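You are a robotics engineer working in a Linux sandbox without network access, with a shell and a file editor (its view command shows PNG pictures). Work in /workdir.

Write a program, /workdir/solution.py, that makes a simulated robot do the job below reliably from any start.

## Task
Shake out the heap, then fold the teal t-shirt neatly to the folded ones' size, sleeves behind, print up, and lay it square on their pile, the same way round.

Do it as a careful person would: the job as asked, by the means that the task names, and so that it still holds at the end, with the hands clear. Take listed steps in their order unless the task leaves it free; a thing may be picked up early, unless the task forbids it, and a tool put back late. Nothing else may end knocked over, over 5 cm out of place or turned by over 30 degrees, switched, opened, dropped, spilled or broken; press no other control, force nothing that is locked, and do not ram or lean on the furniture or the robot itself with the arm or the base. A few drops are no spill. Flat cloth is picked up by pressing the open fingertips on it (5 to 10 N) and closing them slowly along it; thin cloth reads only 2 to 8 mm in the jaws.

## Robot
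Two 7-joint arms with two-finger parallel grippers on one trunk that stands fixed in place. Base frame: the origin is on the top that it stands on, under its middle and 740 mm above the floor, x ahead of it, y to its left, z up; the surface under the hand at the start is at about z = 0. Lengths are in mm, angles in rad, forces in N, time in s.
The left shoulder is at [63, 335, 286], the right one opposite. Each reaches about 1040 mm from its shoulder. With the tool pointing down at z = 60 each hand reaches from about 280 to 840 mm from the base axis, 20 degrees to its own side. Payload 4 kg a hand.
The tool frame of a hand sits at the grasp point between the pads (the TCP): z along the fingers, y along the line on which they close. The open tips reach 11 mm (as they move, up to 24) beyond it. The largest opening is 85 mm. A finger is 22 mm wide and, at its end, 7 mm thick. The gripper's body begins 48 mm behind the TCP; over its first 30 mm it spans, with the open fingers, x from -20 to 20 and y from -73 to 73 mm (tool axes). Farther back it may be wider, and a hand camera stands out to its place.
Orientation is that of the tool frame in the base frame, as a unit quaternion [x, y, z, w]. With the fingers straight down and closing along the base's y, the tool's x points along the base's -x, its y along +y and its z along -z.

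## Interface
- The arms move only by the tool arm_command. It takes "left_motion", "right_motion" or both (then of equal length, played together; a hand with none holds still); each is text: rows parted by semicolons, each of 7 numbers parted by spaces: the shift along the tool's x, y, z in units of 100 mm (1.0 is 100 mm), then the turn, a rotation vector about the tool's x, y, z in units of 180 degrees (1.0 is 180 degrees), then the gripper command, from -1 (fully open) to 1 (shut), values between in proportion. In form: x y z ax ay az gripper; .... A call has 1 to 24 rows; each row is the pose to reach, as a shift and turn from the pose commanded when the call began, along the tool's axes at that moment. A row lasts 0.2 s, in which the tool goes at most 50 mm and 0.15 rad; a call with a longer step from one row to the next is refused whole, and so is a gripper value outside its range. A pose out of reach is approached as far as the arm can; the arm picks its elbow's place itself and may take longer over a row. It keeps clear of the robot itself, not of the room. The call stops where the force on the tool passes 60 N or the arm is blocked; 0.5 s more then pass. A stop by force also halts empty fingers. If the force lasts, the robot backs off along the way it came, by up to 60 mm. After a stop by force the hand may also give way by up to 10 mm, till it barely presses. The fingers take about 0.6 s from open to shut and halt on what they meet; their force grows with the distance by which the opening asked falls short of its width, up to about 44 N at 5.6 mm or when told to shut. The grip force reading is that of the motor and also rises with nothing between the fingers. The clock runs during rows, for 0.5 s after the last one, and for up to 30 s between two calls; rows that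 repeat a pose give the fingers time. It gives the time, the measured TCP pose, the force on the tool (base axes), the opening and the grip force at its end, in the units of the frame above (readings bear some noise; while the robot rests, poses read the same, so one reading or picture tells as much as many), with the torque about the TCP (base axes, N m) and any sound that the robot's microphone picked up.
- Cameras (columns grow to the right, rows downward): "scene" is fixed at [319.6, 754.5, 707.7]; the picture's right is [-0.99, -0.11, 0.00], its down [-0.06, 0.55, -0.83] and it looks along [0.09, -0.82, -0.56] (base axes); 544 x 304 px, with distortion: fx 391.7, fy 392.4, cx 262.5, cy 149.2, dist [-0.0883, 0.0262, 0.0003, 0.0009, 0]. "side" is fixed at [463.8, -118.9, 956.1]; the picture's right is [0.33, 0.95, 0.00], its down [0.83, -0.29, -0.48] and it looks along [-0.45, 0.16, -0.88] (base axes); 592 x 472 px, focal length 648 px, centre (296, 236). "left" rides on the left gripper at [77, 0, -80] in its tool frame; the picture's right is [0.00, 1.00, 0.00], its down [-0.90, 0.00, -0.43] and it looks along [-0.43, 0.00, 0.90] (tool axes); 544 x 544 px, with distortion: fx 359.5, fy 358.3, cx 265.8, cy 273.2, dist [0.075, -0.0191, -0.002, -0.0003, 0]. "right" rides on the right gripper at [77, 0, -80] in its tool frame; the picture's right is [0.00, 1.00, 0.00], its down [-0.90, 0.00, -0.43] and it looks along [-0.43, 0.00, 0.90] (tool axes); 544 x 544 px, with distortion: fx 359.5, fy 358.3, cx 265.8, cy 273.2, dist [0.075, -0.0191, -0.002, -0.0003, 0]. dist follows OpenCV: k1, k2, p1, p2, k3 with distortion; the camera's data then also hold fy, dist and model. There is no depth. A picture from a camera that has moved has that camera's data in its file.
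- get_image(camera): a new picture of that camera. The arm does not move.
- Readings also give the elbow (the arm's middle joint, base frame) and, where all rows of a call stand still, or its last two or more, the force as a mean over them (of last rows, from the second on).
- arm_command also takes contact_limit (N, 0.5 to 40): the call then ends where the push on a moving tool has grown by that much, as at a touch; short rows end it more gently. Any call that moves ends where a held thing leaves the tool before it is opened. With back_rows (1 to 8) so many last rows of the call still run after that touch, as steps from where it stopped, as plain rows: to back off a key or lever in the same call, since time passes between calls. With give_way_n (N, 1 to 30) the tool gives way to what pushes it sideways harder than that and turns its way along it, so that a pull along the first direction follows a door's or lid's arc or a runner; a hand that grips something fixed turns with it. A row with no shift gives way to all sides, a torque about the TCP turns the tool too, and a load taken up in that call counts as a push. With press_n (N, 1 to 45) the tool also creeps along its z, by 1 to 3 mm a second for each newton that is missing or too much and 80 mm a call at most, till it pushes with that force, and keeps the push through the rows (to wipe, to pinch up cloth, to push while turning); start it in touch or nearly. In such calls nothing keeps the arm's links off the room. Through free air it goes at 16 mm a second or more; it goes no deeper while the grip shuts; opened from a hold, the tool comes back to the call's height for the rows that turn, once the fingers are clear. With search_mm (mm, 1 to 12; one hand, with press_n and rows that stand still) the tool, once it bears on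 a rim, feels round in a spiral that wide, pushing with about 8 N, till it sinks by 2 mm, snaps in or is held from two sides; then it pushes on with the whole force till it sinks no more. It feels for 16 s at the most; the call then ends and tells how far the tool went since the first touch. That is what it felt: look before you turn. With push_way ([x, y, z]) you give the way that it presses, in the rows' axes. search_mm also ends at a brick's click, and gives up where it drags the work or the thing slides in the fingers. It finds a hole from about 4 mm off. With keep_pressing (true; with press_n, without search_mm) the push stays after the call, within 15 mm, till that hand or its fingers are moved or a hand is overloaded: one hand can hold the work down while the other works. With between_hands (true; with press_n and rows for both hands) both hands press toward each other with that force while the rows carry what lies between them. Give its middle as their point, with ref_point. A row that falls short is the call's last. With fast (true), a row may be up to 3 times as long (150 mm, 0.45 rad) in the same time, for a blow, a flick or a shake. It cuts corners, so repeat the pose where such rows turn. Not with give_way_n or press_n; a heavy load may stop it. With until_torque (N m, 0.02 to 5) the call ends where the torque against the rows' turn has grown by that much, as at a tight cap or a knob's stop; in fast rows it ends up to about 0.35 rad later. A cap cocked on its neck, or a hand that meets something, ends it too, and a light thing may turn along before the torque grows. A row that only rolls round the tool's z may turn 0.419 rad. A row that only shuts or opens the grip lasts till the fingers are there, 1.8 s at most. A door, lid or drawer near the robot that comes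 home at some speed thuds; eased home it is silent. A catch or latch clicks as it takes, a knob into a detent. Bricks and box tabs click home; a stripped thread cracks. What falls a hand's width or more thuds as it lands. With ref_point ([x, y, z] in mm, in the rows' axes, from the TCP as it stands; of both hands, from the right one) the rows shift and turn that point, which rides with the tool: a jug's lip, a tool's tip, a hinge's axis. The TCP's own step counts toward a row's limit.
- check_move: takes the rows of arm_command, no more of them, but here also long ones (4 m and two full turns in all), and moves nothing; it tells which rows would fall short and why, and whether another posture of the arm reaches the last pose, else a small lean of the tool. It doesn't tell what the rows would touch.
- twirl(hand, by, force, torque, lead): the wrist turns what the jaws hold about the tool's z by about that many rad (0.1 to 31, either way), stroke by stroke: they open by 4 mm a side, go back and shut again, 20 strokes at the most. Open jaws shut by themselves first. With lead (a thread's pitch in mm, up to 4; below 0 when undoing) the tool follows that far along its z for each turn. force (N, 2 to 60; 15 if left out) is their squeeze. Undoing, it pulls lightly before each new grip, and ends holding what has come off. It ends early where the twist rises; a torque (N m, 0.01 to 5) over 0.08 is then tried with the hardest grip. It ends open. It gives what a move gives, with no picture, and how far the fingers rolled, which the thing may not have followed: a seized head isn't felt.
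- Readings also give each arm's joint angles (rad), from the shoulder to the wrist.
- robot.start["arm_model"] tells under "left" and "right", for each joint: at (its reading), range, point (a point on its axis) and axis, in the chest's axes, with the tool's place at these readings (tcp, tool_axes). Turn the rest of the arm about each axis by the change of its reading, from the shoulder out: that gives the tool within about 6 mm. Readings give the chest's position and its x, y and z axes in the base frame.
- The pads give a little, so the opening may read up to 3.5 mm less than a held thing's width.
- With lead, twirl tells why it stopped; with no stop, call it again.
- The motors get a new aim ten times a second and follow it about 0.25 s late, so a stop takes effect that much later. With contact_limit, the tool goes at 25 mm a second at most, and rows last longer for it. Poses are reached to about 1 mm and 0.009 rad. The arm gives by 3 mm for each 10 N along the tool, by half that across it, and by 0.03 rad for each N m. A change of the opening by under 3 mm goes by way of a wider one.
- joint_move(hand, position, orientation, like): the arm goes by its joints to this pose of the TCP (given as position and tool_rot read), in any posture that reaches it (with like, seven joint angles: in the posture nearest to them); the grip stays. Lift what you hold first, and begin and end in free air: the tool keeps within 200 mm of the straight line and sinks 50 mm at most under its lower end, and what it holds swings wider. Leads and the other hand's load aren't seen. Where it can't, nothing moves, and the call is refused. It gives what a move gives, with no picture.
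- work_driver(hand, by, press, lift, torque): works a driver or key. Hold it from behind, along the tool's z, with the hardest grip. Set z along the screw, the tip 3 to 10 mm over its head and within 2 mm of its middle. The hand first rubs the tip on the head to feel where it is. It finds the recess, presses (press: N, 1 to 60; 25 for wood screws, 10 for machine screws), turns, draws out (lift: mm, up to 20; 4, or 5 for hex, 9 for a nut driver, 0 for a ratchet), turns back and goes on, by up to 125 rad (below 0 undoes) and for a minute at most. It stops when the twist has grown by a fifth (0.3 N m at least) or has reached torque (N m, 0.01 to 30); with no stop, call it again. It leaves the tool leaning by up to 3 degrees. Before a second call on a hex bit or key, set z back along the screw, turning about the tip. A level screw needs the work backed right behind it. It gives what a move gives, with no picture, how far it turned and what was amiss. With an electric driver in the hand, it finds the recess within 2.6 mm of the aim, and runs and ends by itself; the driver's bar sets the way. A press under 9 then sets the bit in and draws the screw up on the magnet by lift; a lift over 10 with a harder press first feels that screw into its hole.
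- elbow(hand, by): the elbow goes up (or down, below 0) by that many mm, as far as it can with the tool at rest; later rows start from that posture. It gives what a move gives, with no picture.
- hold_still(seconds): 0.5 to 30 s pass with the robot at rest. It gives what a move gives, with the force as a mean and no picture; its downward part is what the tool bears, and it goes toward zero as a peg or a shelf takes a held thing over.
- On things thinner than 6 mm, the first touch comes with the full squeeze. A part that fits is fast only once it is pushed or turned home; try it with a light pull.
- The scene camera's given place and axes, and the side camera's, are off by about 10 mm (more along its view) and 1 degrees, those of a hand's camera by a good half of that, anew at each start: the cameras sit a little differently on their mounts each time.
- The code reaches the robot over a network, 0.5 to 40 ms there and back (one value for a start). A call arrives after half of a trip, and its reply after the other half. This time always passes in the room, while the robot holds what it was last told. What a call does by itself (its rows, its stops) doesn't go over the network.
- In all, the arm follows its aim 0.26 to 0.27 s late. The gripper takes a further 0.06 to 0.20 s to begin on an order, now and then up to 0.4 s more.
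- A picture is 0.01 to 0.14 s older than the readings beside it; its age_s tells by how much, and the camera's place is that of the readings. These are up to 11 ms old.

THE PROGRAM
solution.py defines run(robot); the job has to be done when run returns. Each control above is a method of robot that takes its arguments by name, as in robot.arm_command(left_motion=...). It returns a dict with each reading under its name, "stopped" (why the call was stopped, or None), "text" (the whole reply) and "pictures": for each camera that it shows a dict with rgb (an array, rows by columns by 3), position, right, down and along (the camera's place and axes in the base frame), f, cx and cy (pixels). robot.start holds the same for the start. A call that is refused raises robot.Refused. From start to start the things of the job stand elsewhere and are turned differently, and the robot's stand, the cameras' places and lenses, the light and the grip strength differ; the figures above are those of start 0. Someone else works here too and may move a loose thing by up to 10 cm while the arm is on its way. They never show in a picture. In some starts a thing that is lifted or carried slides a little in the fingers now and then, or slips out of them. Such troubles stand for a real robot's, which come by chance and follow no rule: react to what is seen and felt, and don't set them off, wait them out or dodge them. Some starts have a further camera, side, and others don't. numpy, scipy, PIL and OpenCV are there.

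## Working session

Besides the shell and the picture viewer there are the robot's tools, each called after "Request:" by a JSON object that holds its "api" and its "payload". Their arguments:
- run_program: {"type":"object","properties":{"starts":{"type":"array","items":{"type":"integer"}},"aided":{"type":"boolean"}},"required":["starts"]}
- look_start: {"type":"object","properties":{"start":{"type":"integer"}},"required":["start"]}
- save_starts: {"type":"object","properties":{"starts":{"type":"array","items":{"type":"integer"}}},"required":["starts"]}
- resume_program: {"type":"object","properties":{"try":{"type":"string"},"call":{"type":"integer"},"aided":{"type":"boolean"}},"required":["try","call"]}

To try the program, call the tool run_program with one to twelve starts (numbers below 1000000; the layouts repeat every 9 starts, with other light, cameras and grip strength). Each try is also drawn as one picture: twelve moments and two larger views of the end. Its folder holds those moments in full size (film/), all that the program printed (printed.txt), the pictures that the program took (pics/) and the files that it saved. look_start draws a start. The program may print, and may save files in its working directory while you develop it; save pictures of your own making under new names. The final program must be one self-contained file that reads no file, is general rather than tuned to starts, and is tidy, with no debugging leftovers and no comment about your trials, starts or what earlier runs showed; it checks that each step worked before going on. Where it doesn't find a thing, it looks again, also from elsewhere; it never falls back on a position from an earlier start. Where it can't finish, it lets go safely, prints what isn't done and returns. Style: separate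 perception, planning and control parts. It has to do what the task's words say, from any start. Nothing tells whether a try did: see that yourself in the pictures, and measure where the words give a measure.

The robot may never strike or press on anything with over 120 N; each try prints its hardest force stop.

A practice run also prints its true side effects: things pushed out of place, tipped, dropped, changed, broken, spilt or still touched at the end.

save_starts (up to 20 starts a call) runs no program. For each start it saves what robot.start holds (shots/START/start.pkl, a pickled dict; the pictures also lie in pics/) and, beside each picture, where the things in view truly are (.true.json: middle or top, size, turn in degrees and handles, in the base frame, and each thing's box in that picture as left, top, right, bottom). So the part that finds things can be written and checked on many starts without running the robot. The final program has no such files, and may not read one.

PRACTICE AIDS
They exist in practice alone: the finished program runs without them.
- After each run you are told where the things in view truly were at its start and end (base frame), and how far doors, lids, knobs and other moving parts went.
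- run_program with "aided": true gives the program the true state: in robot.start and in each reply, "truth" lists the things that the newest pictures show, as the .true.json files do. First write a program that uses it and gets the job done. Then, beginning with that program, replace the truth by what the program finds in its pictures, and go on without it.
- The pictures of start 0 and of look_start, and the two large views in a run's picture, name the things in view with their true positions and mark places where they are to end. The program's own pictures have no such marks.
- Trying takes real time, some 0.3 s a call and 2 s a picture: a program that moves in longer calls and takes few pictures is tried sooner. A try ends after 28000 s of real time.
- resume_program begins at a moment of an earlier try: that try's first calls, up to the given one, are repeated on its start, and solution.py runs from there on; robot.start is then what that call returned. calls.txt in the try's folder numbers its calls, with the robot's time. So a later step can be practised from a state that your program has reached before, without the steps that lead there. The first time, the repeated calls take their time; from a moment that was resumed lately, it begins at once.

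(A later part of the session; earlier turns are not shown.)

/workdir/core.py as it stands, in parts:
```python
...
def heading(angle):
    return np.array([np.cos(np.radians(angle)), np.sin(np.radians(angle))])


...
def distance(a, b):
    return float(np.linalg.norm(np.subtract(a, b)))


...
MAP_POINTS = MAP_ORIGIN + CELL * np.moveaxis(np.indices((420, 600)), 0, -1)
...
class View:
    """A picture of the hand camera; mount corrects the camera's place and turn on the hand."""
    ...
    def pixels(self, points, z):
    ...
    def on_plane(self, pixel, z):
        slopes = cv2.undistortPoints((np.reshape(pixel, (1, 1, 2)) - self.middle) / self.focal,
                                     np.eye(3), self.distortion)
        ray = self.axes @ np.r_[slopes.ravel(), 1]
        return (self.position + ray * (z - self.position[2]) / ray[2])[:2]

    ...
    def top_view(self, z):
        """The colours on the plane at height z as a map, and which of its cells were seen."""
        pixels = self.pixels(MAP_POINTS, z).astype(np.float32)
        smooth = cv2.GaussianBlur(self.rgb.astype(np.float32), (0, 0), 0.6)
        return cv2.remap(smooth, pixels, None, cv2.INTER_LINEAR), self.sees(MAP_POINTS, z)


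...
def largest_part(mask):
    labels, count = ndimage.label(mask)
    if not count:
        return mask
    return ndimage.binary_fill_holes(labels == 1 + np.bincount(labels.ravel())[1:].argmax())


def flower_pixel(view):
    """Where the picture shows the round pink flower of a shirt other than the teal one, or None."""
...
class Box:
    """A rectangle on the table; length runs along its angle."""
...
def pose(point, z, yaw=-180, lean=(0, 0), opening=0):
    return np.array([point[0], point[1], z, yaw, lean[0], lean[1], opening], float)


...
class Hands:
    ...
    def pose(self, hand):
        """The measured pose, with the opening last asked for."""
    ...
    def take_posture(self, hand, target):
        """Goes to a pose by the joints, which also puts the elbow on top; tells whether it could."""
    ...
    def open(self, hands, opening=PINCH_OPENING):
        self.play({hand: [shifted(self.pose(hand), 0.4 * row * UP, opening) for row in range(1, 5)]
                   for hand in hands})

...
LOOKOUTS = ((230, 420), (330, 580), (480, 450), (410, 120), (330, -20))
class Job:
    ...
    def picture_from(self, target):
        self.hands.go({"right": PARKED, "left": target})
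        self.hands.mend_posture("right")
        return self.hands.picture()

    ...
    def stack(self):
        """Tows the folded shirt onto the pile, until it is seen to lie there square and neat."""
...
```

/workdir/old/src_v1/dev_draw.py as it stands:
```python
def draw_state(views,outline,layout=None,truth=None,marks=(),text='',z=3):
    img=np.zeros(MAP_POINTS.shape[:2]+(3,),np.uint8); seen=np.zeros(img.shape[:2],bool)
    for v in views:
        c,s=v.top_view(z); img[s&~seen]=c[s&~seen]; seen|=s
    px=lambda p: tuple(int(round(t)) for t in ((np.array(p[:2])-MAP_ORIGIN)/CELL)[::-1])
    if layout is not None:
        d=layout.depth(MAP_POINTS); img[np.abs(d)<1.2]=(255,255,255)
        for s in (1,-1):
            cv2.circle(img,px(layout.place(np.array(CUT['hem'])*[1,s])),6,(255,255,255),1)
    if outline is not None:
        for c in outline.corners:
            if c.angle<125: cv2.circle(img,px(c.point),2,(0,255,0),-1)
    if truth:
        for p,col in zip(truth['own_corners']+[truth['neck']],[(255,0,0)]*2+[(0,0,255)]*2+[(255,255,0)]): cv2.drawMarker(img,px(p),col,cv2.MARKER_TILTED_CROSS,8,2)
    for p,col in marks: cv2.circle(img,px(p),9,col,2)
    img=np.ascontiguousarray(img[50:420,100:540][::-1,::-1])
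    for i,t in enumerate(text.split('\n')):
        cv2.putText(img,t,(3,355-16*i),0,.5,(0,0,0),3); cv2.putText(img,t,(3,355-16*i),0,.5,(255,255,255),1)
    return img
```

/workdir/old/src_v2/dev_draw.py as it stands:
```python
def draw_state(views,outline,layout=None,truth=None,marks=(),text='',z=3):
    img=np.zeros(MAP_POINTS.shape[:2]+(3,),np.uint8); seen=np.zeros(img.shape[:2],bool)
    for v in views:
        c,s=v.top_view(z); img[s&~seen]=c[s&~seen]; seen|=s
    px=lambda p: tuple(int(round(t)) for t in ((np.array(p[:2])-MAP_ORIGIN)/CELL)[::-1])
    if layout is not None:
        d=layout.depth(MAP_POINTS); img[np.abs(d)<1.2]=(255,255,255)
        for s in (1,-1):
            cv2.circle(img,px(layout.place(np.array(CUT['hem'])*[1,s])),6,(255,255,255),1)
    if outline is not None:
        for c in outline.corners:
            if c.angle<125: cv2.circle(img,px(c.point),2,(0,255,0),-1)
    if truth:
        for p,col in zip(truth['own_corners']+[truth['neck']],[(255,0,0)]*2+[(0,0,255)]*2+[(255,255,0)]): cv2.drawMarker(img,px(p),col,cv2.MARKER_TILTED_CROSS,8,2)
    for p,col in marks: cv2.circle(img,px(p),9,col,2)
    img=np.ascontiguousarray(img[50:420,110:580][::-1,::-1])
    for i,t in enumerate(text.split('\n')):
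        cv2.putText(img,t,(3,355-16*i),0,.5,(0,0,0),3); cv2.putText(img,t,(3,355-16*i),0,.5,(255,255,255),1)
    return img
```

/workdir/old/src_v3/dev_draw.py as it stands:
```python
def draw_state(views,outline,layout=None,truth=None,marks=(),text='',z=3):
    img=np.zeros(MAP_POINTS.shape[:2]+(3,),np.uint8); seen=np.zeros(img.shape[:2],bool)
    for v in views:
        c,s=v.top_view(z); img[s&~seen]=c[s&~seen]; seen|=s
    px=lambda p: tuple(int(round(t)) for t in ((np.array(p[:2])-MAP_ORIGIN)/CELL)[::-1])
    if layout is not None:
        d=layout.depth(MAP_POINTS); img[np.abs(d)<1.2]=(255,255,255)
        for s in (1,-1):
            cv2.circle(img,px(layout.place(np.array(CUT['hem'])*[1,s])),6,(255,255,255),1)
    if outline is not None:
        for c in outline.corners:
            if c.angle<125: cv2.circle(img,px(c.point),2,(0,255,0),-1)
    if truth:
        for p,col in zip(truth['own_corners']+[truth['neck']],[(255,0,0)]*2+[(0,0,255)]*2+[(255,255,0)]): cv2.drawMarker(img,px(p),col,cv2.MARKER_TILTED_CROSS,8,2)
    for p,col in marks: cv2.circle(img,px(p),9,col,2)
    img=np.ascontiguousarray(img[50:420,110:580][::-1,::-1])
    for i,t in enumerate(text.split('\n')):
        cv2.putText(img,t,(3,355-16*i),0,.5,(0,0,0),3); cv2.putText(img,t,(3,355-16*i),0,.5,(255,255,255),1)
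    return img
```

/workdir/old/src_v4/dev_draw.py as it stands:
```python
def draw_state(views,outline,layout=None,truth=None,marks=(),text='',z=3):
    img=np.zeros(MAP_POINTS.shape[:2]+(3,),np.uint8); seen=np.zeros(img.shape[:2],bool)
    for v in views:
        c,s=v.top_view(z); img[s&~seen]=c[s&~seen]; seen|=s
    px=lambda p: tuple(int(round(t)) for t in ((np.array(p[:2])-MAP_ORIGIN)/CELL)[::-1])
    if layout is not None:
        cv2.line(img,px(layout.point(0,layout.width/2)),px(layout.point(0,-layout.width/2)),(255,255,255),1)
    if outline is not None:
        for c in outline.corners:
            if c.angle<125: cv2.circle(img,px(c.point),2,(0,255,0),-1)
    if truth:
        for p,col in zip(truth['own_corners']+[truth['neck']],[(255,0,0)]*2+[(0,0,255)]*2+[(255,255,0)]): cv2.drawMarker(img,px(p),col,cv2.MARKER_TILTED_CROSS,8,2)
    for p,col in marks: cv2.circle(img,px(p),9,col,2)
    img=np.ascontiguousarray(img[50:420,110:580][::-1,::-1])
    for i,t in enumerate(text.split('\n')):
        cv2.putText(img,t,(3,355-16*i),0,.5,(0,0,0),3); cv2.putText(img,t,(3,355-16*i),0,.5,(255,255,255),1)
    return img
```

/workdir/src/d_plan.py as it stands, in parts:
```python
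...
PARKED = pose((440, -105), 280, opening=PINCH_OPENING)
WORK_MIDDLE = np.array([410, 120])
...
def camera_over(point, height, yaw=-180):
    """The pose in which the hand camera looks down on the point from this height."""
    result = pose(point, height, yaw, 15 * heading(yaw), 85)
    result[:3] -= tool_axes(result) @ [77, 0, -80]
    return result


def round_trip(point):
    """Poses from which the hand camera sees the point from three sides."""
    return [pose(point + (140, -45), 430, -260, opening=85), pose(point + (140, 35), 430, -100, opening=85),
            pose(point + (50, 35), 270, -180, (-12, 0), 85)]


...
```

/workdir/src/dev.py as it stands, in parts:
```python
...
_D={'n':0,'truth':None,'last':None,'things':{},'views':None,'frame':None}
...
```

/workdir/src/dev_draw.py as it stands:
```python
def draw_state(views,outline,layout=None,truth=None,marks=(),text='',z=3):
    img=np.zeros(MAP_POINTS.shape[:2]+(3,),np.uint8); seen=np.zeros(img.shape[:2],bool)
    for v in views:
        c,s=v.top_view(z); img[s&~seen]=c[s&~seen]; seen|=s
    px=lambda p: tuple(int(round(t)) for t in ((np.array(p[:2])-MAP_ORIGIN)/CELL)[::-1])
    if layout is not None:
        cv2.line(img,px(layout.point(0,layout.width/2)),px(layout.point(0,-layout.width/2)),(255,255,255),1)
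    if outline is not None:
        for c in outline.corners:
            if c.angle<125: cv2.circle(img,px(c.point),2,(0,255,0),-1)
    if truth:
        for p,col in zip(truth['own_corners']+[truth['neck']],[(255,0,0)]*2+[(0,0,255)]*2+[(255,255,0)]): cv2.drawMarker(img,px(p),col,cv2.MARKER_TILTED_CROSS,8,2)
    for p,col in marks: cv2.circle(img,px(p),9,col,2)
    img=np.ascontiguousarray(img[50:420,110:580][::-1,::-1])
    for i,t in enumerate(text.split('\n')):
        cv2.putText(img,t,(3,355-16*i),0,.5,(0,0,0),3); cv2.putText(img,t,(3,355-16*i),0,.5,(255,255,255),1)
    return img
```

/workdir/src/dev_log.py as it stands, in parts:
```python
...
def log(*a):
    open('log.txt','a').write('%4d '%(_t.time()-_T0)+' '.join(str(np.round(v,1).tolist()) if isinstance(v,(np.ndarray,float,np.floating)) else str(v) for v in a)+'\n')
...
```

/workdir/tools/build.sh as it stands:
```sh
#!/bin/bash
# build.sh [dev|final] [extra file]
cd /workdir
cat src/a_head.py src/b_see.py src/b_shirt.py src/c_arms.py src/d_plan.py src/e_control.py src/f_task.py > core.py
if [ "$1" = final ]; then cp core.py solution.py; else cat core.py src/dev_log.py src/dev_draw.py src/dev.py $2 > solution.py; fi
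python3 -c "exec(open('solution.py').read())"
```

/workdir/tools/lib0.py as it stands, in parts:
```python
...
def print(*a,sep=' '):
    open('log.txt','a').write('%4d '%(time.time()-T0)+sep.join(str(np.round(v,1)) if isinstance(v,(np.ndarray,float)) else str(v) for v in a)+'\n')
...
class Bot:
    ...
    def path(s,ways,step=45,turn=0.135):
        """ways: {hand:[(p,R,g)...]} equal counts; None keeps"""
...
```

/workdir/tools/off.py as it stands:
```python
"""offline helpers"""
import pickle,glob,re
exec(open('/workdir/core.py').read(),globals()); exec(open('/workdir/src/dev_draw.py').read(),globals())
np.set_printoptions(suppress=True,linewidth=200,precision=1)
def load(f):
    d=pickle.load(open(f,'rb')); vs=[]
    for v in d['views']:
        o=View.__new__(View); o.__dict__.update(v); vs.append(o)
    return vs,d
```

View /workdir/view/a.png

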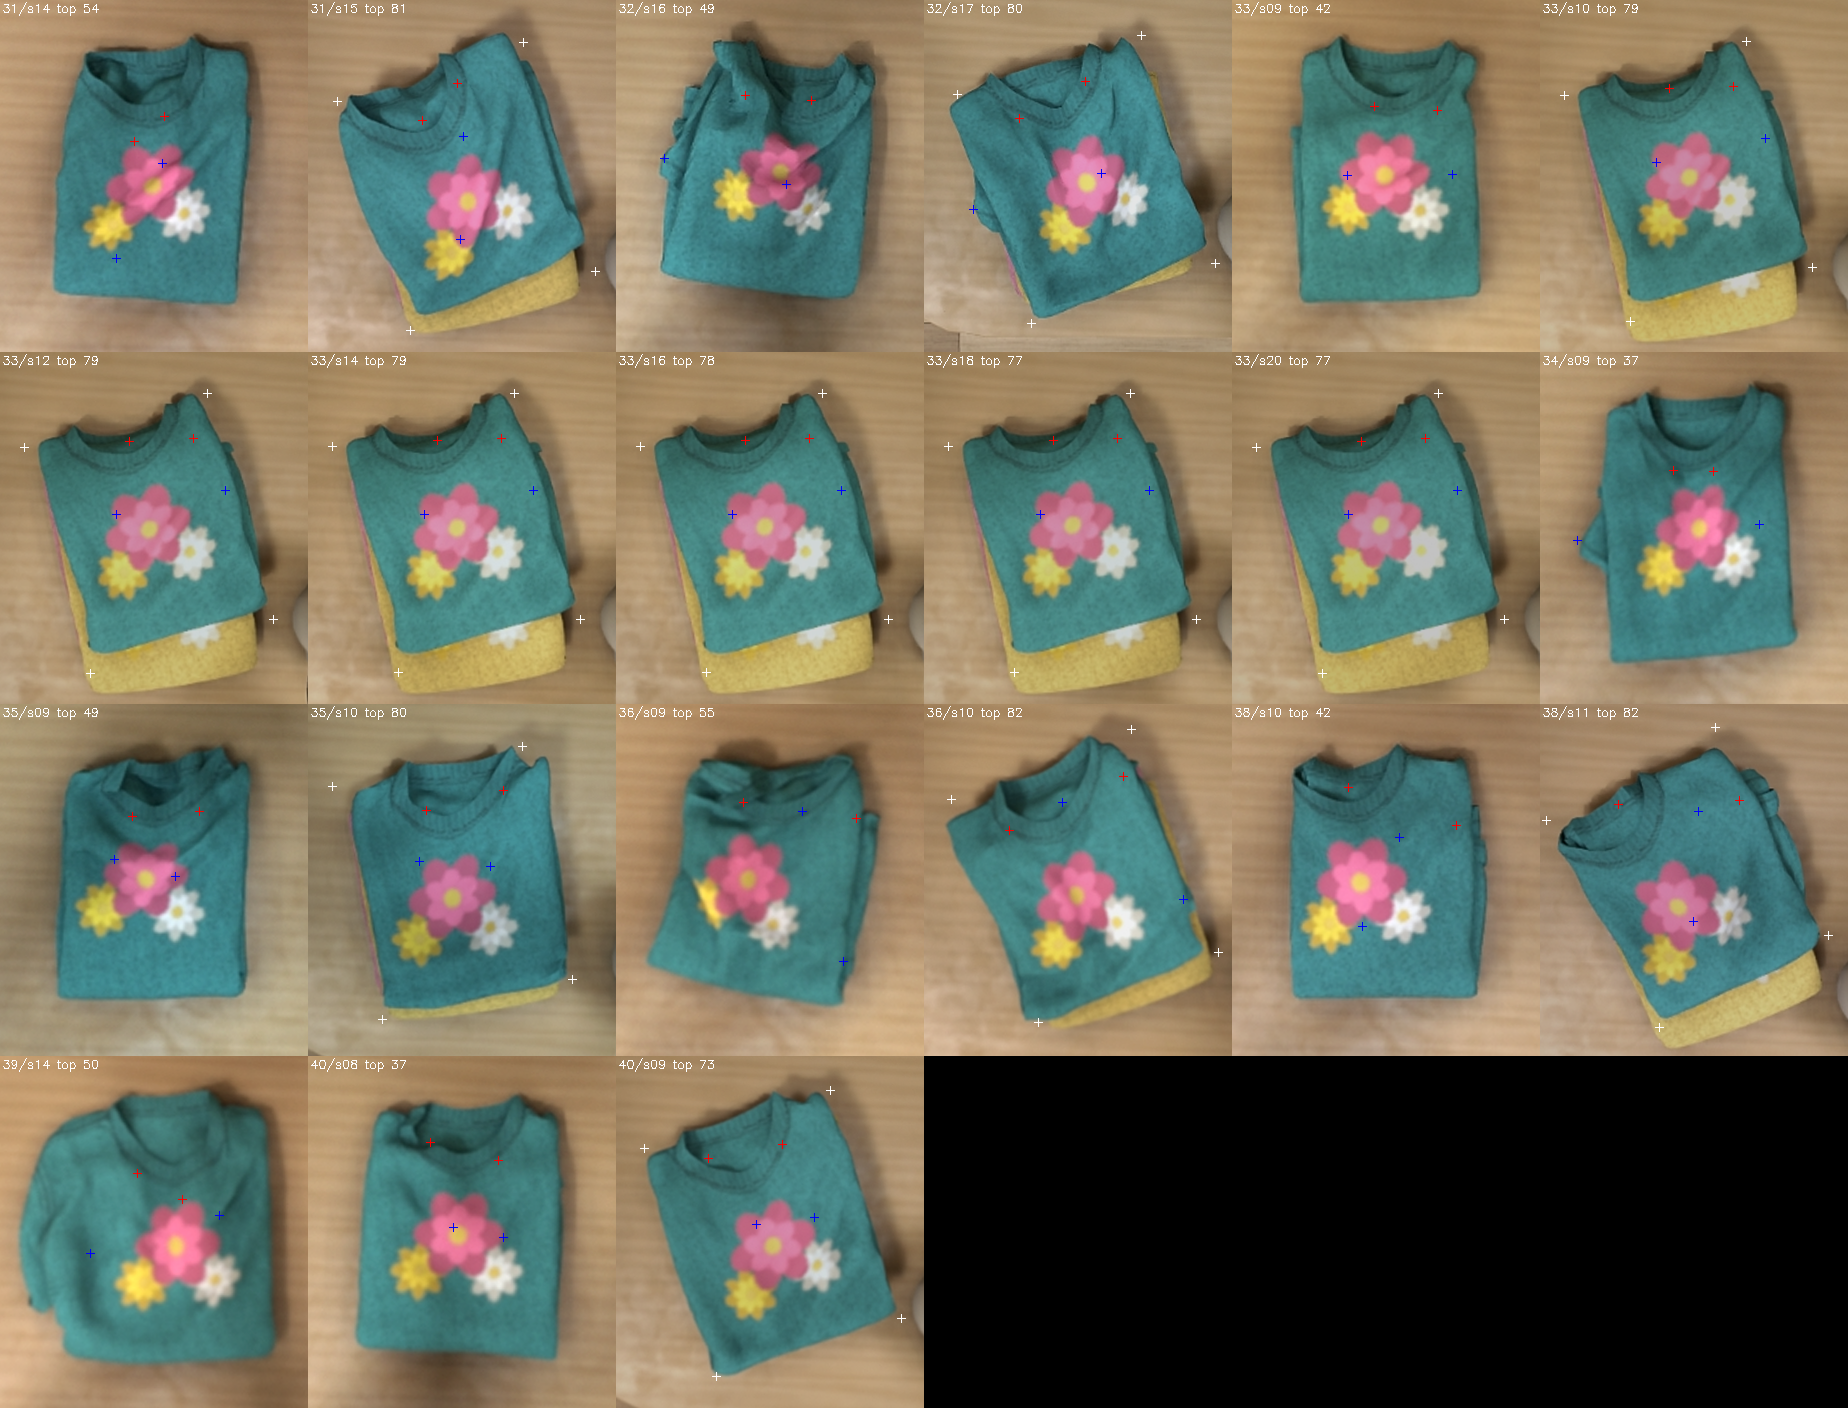

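```bash
cd /workdir && ls runs/029_start41/pics | head -40 | tr '\n' ' '; cat tools/mont.py; cat tools/cam.py | head -20; python3 - <<'E'
from PIL import Image
import glob
fs=sorted(glob.glob('/workdir/runs/029_start41/pics/*left*.png'))[:12]
M=Image.new('RGB',(6*320,640))
for i,f in enumerate(fs): M.paste(Image.open(f).resize((320,320)),(i%6*320,i//6*320))
M.save('/workdir/view/a.png'); print(fs)
E
```

```text
000_left.json 000_left.png 000_right.json 000_right.png 000_scene.json 000_scene.png 000_side.json 000_side.png 007_left.json 007_left.png 010_left.json 010_left.png 014_left.json 014_left.png 017_left.json 017_left.png 020_left.json 020_left.png 023_left.json 023_left.png 027_left.json 027_left.png 030_left.json 030_left.png 033_left.json 033_left.png 037_left.json 037_left.png import sys
from PIL import Image, ImageDraw
def mont(files,out,cols,w=None,labels=None):
    ims=[Image.open(f).convert('RGB') if isinstance(f,str) else Image.fromarray(f) for f in files]
    if w: ims=[i.resize((w,int(i.height*w/i.width)),Image.LANCZOS) for i in ims]
    W=max(i.width for i in ims);H=max(i.height for i in ims)
    rows=(len(ims)+cols-1)//cols
    M=Image.new('RGB',(W*cols,H*rows))
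    for k,i in enumerate(ims):
        d=ImageDraw.Draw(i)
        lab=labels[k] if labels else (files[k][-28:] if isinstance(files[k],str) else str(k))
        d.rectangle((0,0,6*len(lab)+4,11),fill=(0,0,0)); d.text((2,0),lab,fill=(255,255,0))
        M.paste(i,((k%cols)*W,(k//cols)*H))
    M.save(out)
if __name__=='__main__':
    mont(sys.argv[4:],sys.argv[1],int(sys.argv[2]),int(sys.argv[3]) or None)
import numpy as np, cv2, json
from PIL import Image
def load(png):
    d=json.load(open(png[:-4]+'.json')); d['rgb']=np.array(Image.open(png).convert('RGB'))
    for k in ('position','right','down','along'): d[k]=np.array(d[k],float)
    return d
def proj(c,P):
    P=np.asarray(P,float); d=P-c['position']
    z=d@c['along']; x=d@c['right']/z; y=d@c['down']/z
    k=list(c.get('dist',[0]*5)); r2=x*x+y*y; f=1+k[0]*r2+k[1]*r2**2+k[4]*r2**3
    xd=x*f+2*k[2]*x*y+k[3]*(r2+2*x*x); yd=y*f+k[2]*(r2+2*y*y)+2*k[3]*x*y
    uv=np.stack([c['f']*xd+c['cx'],c.get('fy',c['f'])*yd+c['cy']],-1)
    uv[(z<1)|(r2>2)]=-1e4
    return uv
def ray(c,uv):
    K=np.array([[c['f'],0,c['cx']],[0,c.get('fy',c['f']),c['cy']],[0,0,1]])
    n=cv2.undistortPoints(np.array(uv,float).reshape(-1,1,2),K,np.array(c.get('dist',[0]*5),float)).reshape(-1,2)
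    return n[:,:1]*c['right']+n[:,1:]*c['down']+c['along']
def plane(c,uv,z=0,ax=2):
    r=ray(c,uv); return c['position']+r*((z-c['position'][ax])/r[:,ax])[:,None]
['/workdir/runs/029_start41/pics/000_left.png', '/workdir/runs/029_start41/pics/007_left.png', '/workdir/runs/029_start41/pics/010_left.png', '/workdir/runs/029_start41/pics/014_left.png', '/workdir/runs/029_start41/pics/017_left.png', '/workdir/runs/029_start41/pics/020_left.png', '/workdir/runs/029_start41/pics/023_left.png', '/workdir/runs/029_start41/pics/027_left.png', '/workdir/runs/029_start41/pics/030_left.png', '/workdir/runs/029_start41/pics/033_left.png', '/workdir/runs/029_start41/pics/037_left.png']
```

View /workdir/view/a.png

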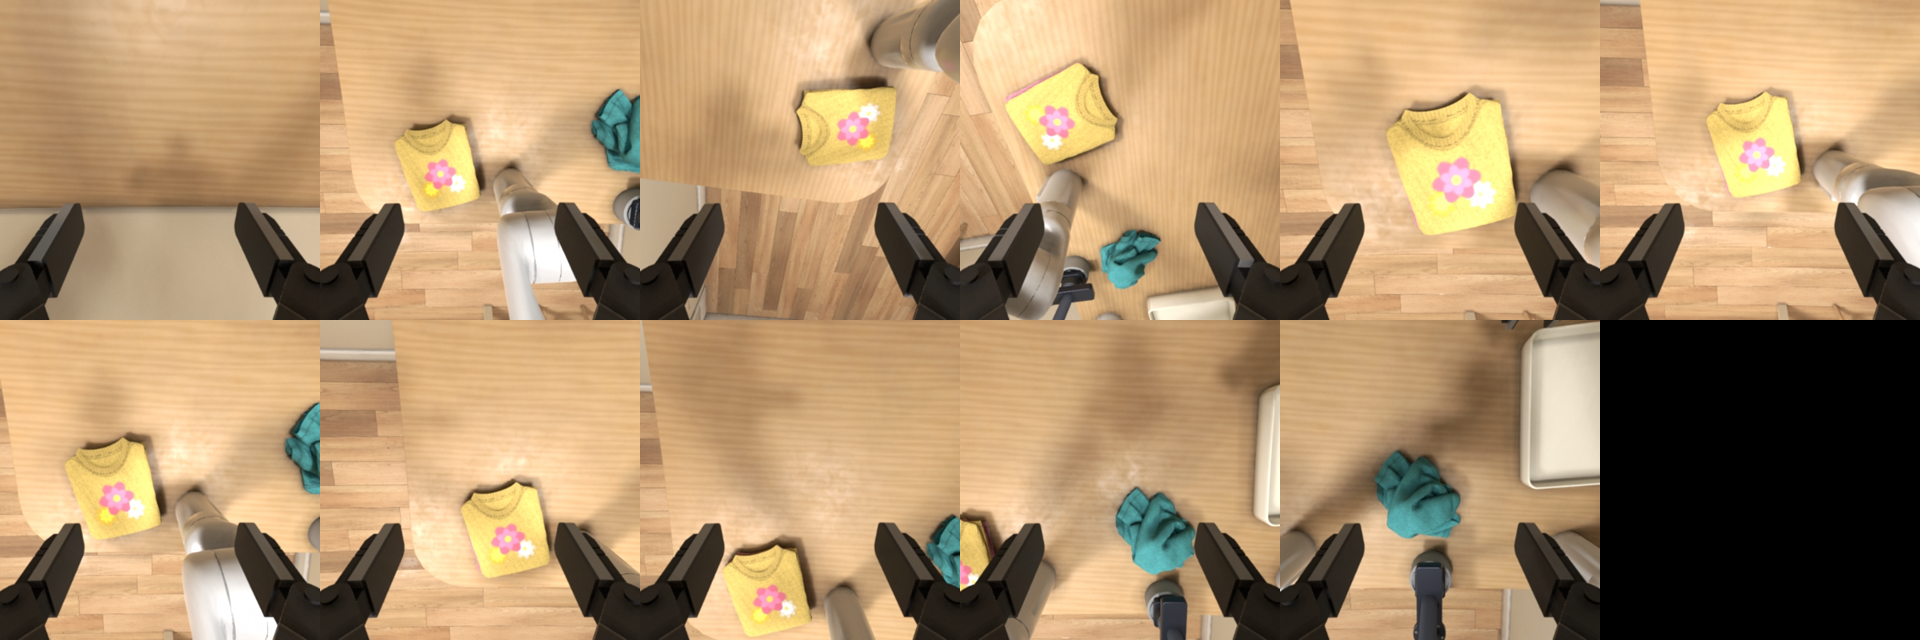

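```bash
cd /workdir && cat > /tmp/p1.py <<'E'
exec(open('/workdir/tools/off.py').read())
import sys; sys.path.insert(0,'/workdir/tools'); import cam
out=[]
for f in ('029_start41/pics/020','029_start41/pics/023','029_start41/pics/027'):
    view=View(cam.load('/workdir/runs/'+f+'_left.png')); top=35
    flower=view.on_plane(flower_pixel(view),top)
    colours, seen = view.top_view(top)
    red, green, blue = np.moveaxis(np.log(colours + 8), -1, 0)
    tint = cv2.GaussianBlur(np.dstack([red - green, blue - green]), (0, 0), 0.7)
    radius = np.linalg.norm(MAP_POINTS - flower, axis=-1)
    cloth = np.median(tint[seen & (radius > 45) & (radius < 80)], axis=0)
    table = np.median(tint[seen & (radius > 180) & (radius < 260)], axis=0)
    print(cloth*100,table*100,np.median(colours[seen & (radius > 45) & (radius < 80)], axis=0),np.median(colours[seen & (radius > 180) & (radius < 260)], axis=0))
    d=np.linalg.norm(tint - cloth, axis=-1)/distance(cloth,table)
    like=d<.55
    mask = largest_part(ndimage.binary_opening(like & seen | (radius < 70), iterations=2))
    g=lambda a:np.dstack([np.clip(a,0,255)]*3)
    out.append([x[:260,380:600][::-1,::-1].astype(np.uint8) for x in (colours*seen[...,None],g(d*150),g(mask*200+~seen*50),g(tint[...,0]*600),g(-tint[...,1]*300),g(colours[...,1]))])
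cv2.imwrite('/workdir/view/a.png',np.vstack([np.hstack(r) for r in out])[...,::-1])
E
python3 /tmp/p1.py; ls shots | wc -l; cat runs/029_start41/pics/020_left.json
```

```text
9
{"position": [175.8, 507.4, 503.6], "right": [0.0076, -0.9999, -0.0081], "down": [-0.9832, -0.0089, 0.182], "along": [-0.1821, 0.0067, -0.9832], "f": 359.5, "cx": 265.8, "cy": 273.2, "fy": 358.3, "dist": [0.075, -0.0191, -0.002, -0.0003, 0], "model": "radial", "age_s": 0.03}Traceback (most recent call last):
  File "/tmp/p1.py", line 6, in <module>
    flower=view.on_plane(flower_pixel(view),top)
  File "<string>", line 83, in on_plane
    return _wrapfunc(a, 'reshape', shape, order=order)
    return _wrapit(obj, method, *args, **kwds)
    result = getattr(arr, method)(*args, **kwds)
ValueError: cannot reshape array of size 1 into shape (1,1,2)
```

View /workdir/view/a.png

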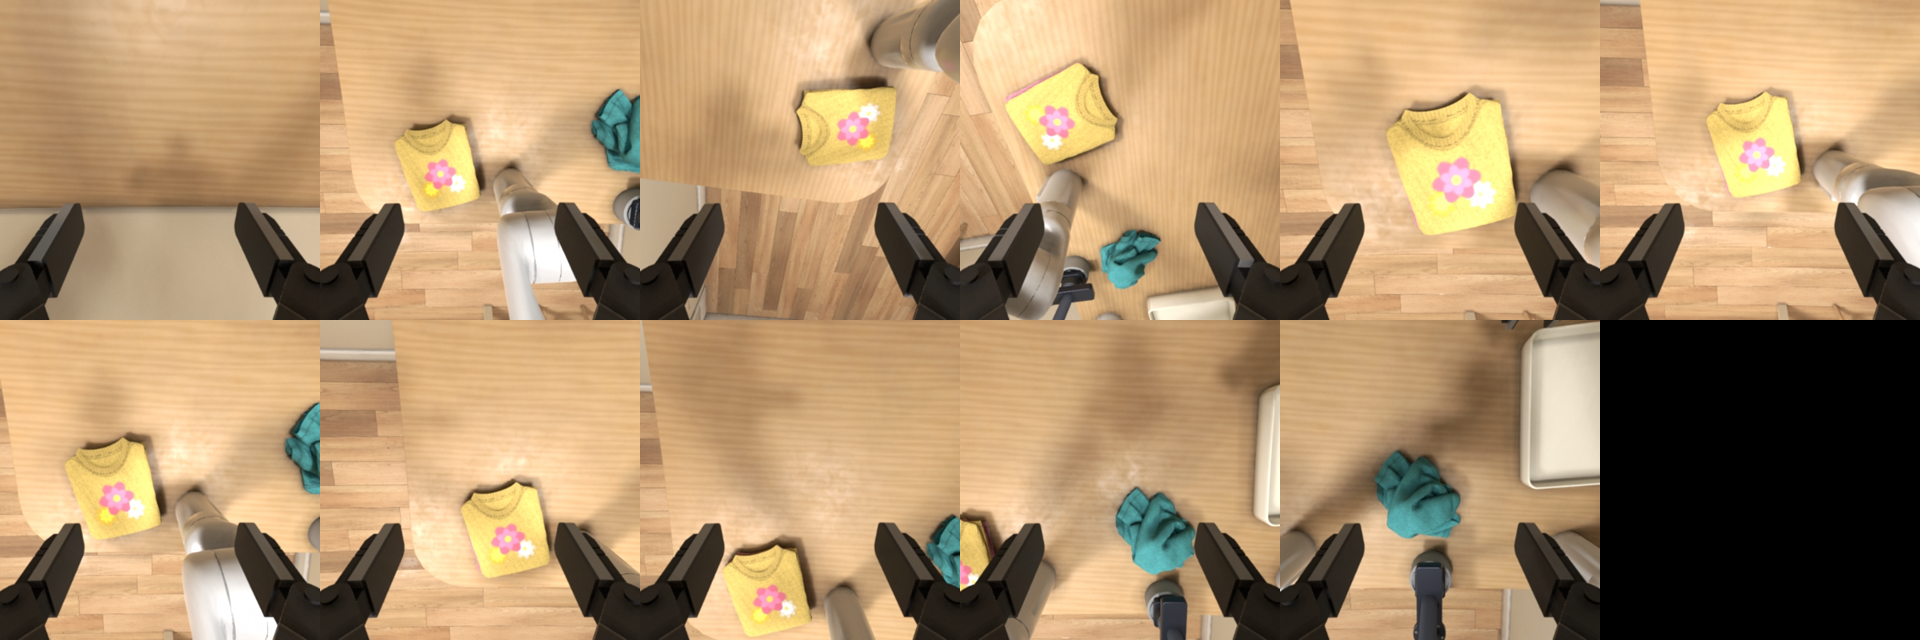

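```bash
cd /workdir && cat > exp/cal.py <<'E'
def run(robot):
    job=Job(robot); H=job.hands
    H.take_posture("left", pose((330, 430), 400)); H.take_posture("right", PARKED)
    job.picture_from(camera_over(LOOKOUTS[0],560)); t=_D['things']['folded yellow t-shirt']
    f=np.array(t['centre'][:2])-20*heading(t.get('turn',t.get('turned',-75))+90)
    for p in (*round_trip(f),camera_over(f+(70,0),500),camera_over(WORK_MIDDLE,590)): job.picture_from(p)
    _pk.dump(_D['things'],open('things.pkl','wb'))
E
python3 - <<'E'
import pickle; print(pickle.load(open('/workdir/runs/029_start40/s01.pkl','rb'))['things'])
E
tools/build.sh dev exp/cal.py
```

```text
{'shirt basket': {'name': 'shirt basket', 'centre': [344.0, -294.0, 25.0], 'size': [300.0, 230.0, 50.0], 'yaw': 173.0, 'tilt': 0, 'foot_top_z': [0.0, 50.0]}, 'folded yellow t-shirt': {'name': 'folded yellow t-shirt', 'centre': [143.0, 522.0, 31.0], 'size': [189.0, 229.0, 21.0], 'yaw': -75.0, 'tilt': 0, 'foot_top_z': [21.0, 42.0]}, 'folded pink t-shirt': {'name': 'folded pink t-shirt', 'centre': [142.0, 531.0, 10.0], 'size': [189.0, 229.0, 21.0], 'yaw': -77.0, 'tilt': 0, 'foot_top_z': [-2.0, 22.0]}}
```

```bash
cd /workdir && sed -i "s/t.get('turn',t.get('turned',-75))/t['yaw']/" exp/cal.py && tools/build.sh dev exp/cal.py
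```

```text
(no output)
```

Request:
{"api": "run_program", "payload": {"starts": [100,101,102,103,104,105,106,107,108,109,110,111], "aided": true}}

```text
start 100: the program ran to its end; ended at 36 s after 20 calls; force stops 0; side effects: none; picture: runs/030_start100/film.png
truly, at the start (base frame, mm): teal t-shirt middle [204.0, 22.0, 32.0], its own corners (two of the hem, then the upper outer ends) [[200.0, 101.0, 1.0], [209.0, 29.0, 1.0], [106.0, -27.0, 1.0], [281.0, 77.0, 1.0]], the middle of its top edge [182.0, -62.0, 5.0], 20% lying open; shirt basket middle [394.0, -295.0, 25.0], turned -169.0 degrees
truly, at the end (base frame, mm): teal t-shirt middle [204.0, 22.0, 32.0], its own corners (two of the hem, then the upper outer ends) [[200.0, 101.0, 1.0], [209.0, 29.0, 1.0], [106.0, -27.0, 1.0], [281.0, 77.0, 1.0]], the middle of its top edge [182.0, -62.0, 5.0], 20% lying open; shirt basket middle [394.0, -295.0, 25.0], turned -169.0 degrees

start 101: the program ran to its end; ended at 30 s after 20 calls; force stops 0; side effects: none; picture: runs/030_start101/film.png
truly, at the start (base frame, mm): teal t-shirt middle [204.0, 22.0, 32.0], its own corners (two of the hem, then the upper outer ends) [[200.0, 101.0, 1.0], [209.0, 29.0, 1.0], [106.0, -27.0, 1.0], [281.0, 77.0, 1.0]], the middle of its top edge [182.0, -62.0, 5.0], 20% lying open; shirt basket middle [372.0, -285.0, 25.0], turned 166.0 degrees
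truly, at the end (base frame, mm): teal t-shirt middle [204.0, 22.0, 32.0], its own corners (two of the hem, then the upper outer ends) [[200.0, 101.0, 1.0], [209.0, 29.0, 1.0], [106.0, -27.0, 1.0], [281.0, 77.0, 1.0]], the middle of its top edge [182.0, -62.0, 5.0], 20% lying open; shirt basket middle [372.0, -285.0, 25.0], turned 166.0 degrees

start 102: the program ran to its end; ended at 28 s after 20 calls; force stops 0; side effects: none; picture: runs/030_start102/film.png
truly, at the start (base frame, mm): teal t-shirt middle [186.0, 28.0, 32.0], its own corners (two of the hem, then the upper outer ends) [[190.0, -51.0, 1.0], [181.0, 21.0, 1.0], [284.0, 77.0, 1.0], [109.0, -27.0, 1.0]], the middle of its top edge [208.0, 112.0, 5.0], 20% lying open; shirt basket middle [342.0, -280.0, 25.0], turned 168.0 degrees
truly, at the end (base frame, mm): teal t-shirt middle [186.0, 28.0, 32.0], its own corners (two of the hem, then the upper outer ends) [[190.0, -51.0, 1.0], [181.0, 21.0, 1.0], [284.0, 77.0, 1.0], [109.0, -27.0, 1.0]], the middle of its top edge [208.0, 112.0, 5.0], 20% lying open; shirt basket middle [342.0, -280.0, 25.0], turned 168.0 degrees; charm leaflet middle [629.0, 225.0, 843.0], turned -90.0 degrees

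start 103: the program ran to its end; ended at 28 s after 20 calls; force stops 0; side effects: none; picture: runs/030_start103/film.png
truly, at the start (base frame, mm): teal t-shirt middle [186.0, 28.0, 32.0], its own corners (two of the hem, then the upper outer ends) [[190.0, -51.0, 1.0], [181.0, 21.0, 1.0], [284.0, 77.0, 1.0], [109.0, -27.0, 1.0]], the middle of its top edge [208.0, 112.0, 5.0], 20% lying open; shirt basket middle [344.0, -294.0, 25.0], turned 173.0 degrees
truly, at the end (base frame, mm): teal t-shirt middle [186.0, 28.0, 32.0], its own corners (two of the hem, then the upper outer ends) [[190.0, -51.0, 1.0], [181.0, 21.0, 1.0], [284.0, 77.0, 1.0], [109.0, -27.0, 1.0]], the middle of its top edge [208.0, 112.0, 5.0], 20% lying open; shirt basket middle [344.0, -294.0, 25.0], turned 173.0 degrees

start 104: the program ran to its end; ended at 29 s after 20 calls; force stops 0; side effects: none; picture: runs/030_start104/film.png
truly, at the start (base frame, mm): teal t-shirt middle [186.0, 28.0, 32.0], its own corners (two of the hem, then the upper outer ends) [[190.0, -51.0, 1.0], [181.0, 21.0, 1.0], [284.0, 77.0, 1.0], [109.0, -27.0, 1.0]], the middle of its top edge [208.0, 112.0, 5.0], 20% lying open; shirt basket middle [379.0, -313.0, 25.0], turned -176.0 degrees
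truly, at the end (base frame, mm): teal t-shirt middle [186.0, 28.0, 32.0], its own corners (two of the hem, then the upper outer ends) [[190.0, -51.0, 1.0], [181.0, 21.0, 1.0], [284.0, 77.0, 1.0], [109.0, -27.0, 1.0]], the middle of its top edge [208.0, 112.0, 5.0], 20% lying open; shirt basket middle [379.0, -313.0, 25.0], turned -176.0 degrees

start 105: the program ran to its end; ended at 27 s after 20 calls; force stops 0; side effects: none; picture: runs/030_start105/film.png
truly, at the start (base frame, mm): teal t-shirt middle [204.0, 22.0, 32.0], its own corners (two of the hem, then the upper outer ends) [[200.0, 101.0, 1.0], [209.0, 29.0, 1.0], [106.0, -27.0, 1.0], [281.0, 77.0, 1.0]], the middle of its top edge [182.0, -62.0, 5.0], 20% lying open; shirt basket middle [338.0, -310.0, 25.0], turned 179.0 degrees
truly, at the end (base frame, mm): teal t-shirt middle [204.0, 22.0, 32.0], its own corners (two of the hem, then the upper outer ends) [[200.0, 101.0, 1.0], [209.0, 29.0, 1.0], [106.0, -27.0, 1.0], [281.0, 77.0, 1.0]], the middle of its top edge [182.0, -62.0, 5.0], 20% lying open; shirt basket middle [338.0, -310.0, 25.0], turned 179.0 degrees

start 106: the program ran to its end; ended at 27 s after 20 calls; force stops 0; side effects: none; picture: runs/030_start106/film.png
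truly, at the start (base frame, mm): teal t-shirt middle [186.0, 28.0, 32.0], its own corners (two of the hem, then the upper outer ends) [[190.0, -51.0, 1.0], [181.0, 21.0, 1.0], [284.0, 77.0, 1.0], [109.0, -27.0, 1.0]], the middle of its top edge [208.0, 112.0, 5.0], 20% lying open; shirt basket middle [374.0, -313.0, 25.0], turned -177.0 degrees
truly, at the end (base frame, mm): teal t-shirt middle [186.0, 28.0, 32.0], its own corners (two of the hem, then the upper outer ends) [[190.0, -51.0, 1.0], [181.0, 21.0, 1.0], [284.0, 77.0, 1.0], [109.0, -27.0, 1.0]], the middle of its top edge [208.0, 112.0, 5.0], 20% lying open; shirt basket middle [374.0, -313.0, 25.0], turned -177.0 degrees

start 107: the program ran to its end; ended at 29 s after 20 calls; force stops 0; side effects: none; picture: runs/030_start107/film.png
truly, at the start (base frame, mm): teal t-shirt middle [204.0, 22.0, 32.0], its own corners (two of the hem, then the upper outer ends) [[200.0, 101.0, 1.0], [209.0, 29.0, 1.0], [106.0, -27.0, 1.0], [281.0, 77.0, 1.0]], the middle of its top edge [182.0, -62.0, 5.0], 20% lying open; shirt basket middle [337.0, -283.0, 25.0], turned 173.0 degrees
truly, at the end (base frame, mm): teal t-shirt middle [204.0, 22.0, 32.0], its own corners (two of the hem, then the upper outer ends) [[200.0, 101.0, 1.0], [209.0, 29.0, 1.0], [106.0, -27.0, 1.0], [281.0, 77.0, 1.0]], the middle of its top edge [182.0, -62.0, 5.0], 20% lying open; shirt basket middle [337.0, -283.0, 25.0], turned 173.0 degrees

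start 108: the program ran to its end; ended at 29 s after 20 calls; force stops 0; side effects: none; picture: runs/030_start108/film.png
truly, at the start (base frame, mm): teal t-shirt middle [204.0, 22.0, 32.0], its own corners (two of the hem, then the upper outer ends) [[200.0, 101.0, 1.0], [209.0, 29.0, 1.0], [106.0, -27.0, 1.0], [281.0, 77.0, 1.0]], the middle of its top edge [182.0, -62.0, 5.0], 20% lying open; shirt basket middle [361.0, -305.0, 25.0], turned 178.0 degrees
truly, at the end (base frame, mm): teal t-shirt middle [204.0, 22.0, 32.0], its own corners (two of the hem, then the upper outer ends) [[200.0, 101.0, 1.0], [209.0, 29.0, 1.0], [106.0, -27.0, 1.0], [281.0, 77.0, 1.0]], the middle of its top edge [182.0, -62.0, 5.0], 20% lying open; shirt basket middle [361.0, -305.0, 25.0], turned 178.0 degrees

start 109: the program ran to its end; ended at 27 s after 20 calls; force stops 0; side effects: none; picture: runs/030_start109/film.png
truly, at the start (base frame, mm): teal t-shirt middle [204.0, 22.0, 32.0], its own corners (two of the hem, then the upper outer ends) [[200.0, 101.0, 1.0], [209.0, 29.0, 1.0], [106.0, -27.0, 1.0], [281.0, 77.0, 1.0]], the middle of its top edge [182.0, -62.0, 5.0], 20% lying open; shirt basket middle [394.0, -295.0, 25.0], turned -169.0 degrees
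truly, at the end (base frame, mm): teal t-shirt middle [204.0, 22.0, 32.0], its own corners (two of the hem, then the upper outer ends) [[200.0, 101.0, 1.0], [209.0, 29.0, 1.0], [106.0, -27.0, 1.0], [281.0, 77.0, 1.0]], the middle of its top edge [182.0, -62.0, 5.0], 20% lying open; shirt basket middle [394.0, -295.0, 25.0], turned -169.0 degrees

start 110: the program ran to its end; ended at 27 s after 20 calls; force stops 0; side effects: none; picture: runs/030_start110/film.png
truly, at the start (base frame, mm): teal t-shirt middle [204.0, 22.0, 32.0], its own corners (two of the hem, then the upper outer ends) [[200.0, 101.0, 1.0], [209.0, 29.0, 1.0], [106.0, -27.0, 1.0], [281.0, 77.0, 1.0]], the middle of its top edge [182.0, -62.0, 5.0], 20% lying open; shirt basket middle [372.0, -285.0, 25.0], turned 166.0 degrees
truly, at the end (base frame, mm): teal t-shirt middle [204.0, 22.0, 32.0], its own corners (two of the hem, then the upper outer ends) [[200.0, 101.0, 1.0], [209.0, 29.0, 1.0], [106.0, -27.0, 1.0], [281.0, 77.0, 1.0]], the middle of its top edge [182.0, -62.0, 5.0], 20% lying open; shirt basket middle [372.0, -285.0, 25.0], turned 166.0 degrees

start 111: the program ran to its end; ended at 27 s after 20 calls; force stops 0; side effects: none; picture: runs/030_start111/film.png
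truly, at the start (base frame, mm): teal t-shirt middle [186.0, 28.0, 32.0], its own corners (two of the hem, then the upper outer ends) [[190.0, -51.0, 1.0], [181.0, 21.0, 1.0], [284.0, 77.0, 1.0], [109.0, -27.0, 1.0]], the middle of its top edge [208.0, 112.0, 5.0], 20% lying open; shirt basket middle [342.0, -280.0, 25.0], turned 168.0 degrees
truly, at the end (base frame, mm): teal t-shirt middle [186.0, 28.0, 32.0], its own corners (two of the hem, then the upper outer ends) [[190.0, -51.0, 1.0], [181.0, 21.0, 1.0], [284.0, 77.0, 1.0], [109.0, -27.0, 1.0]], the middle of its top edge [208.0, 112.0, 5.0], 20% lying open; shirt basket middle [342.0, -280.0, 25.0], turned 168.0 degrees
```

```bash
cd /workdir && cat > tools/piles.py <<'E'
"""all hand pictures of the untouched pile with the truth"""
exec(open('/workdir/tools/off.py').read(),globals())
import sys,os; sys.path.insert(0,'/workdir/tools'); import cam
SETS={}
for r in sorted(glob.glob('/workdir/runs/0*')):
    n=int(r[14:17])
    if n not in (11,27) and n<29: continue
    if os.path.exists(r+'/things.pkl'): th=pickle.load(open(r+'/things.pkl','rb'))
    elif os.path.exists(r+'/s01.pkl'): th=pickle.load(open(r+'/s01.pkl','rb')).get('things')
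    else: th=None
    t=(th or {}).get('folded yellow t-shirt')
    if r.endswith('029_start41'): t=dict(centre=[117,516,31],yaw=-76)
    fs=sorted(glob.glob(r+'/pics/*_left.png'))[1:6]
    if t and len(fs)==5: SETS[r[14:]]=(Box(np.array(t['centre'][:2],float),t['yaw']+90,216,175),fs)
E
cat > /tmp/p2.py <<'E'
exec(open('/workdir/tools/piles.py').read())
ims=[]
for k,(b,fs) in SETS.items():
    v=View(cam.load(fs[4])); g=b.centre+np.stack(np.meshgrid(150-np.arange(200)*1.5,135-np.arange(180)*1.5,indexing='ij'),-1)
    im=cv2.remap(v.rgb,v.pixels(g,35).astype(np.float32),None,cv2.INTER_LINEAR)
    cv2.putText(im,k[9:]+' '+''.join('-' if flower_pixel(View(cam.load(f))) is None else 'o' for f in fs),(2,12),0,.45,(0,0,0),1); ims.append(im)
ims+=[ims[0]*0]*(-len(ims)%10)
cv2.imwrite('/workdir/view/a.png',np.vstack([np.hstack(ims[i:i+10]) for i in range(0,len(ims),10)])[...,::-1])
v=View(cam.load('/workdir/runs/029_start41/pics/020_left.png')); print(v.rgb[263,235:300:4].tolist())
E
python3 /tmp/p2.py
```

```text
[[255, 253, 152], [254, 207, 174], [253, 170, 194], [254, 181, 215], [255, 212, 254], [254, 212, 254], [254, 230, 232], [253, 253, 178], [255, 255, 177], [254, 253, 200], [252, 214, 248], [255, 214, 254], [255, 200, 237], [254, 174, 203], [250, 177, 200], [253, 225, 192], [255, 255, 158]]
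```

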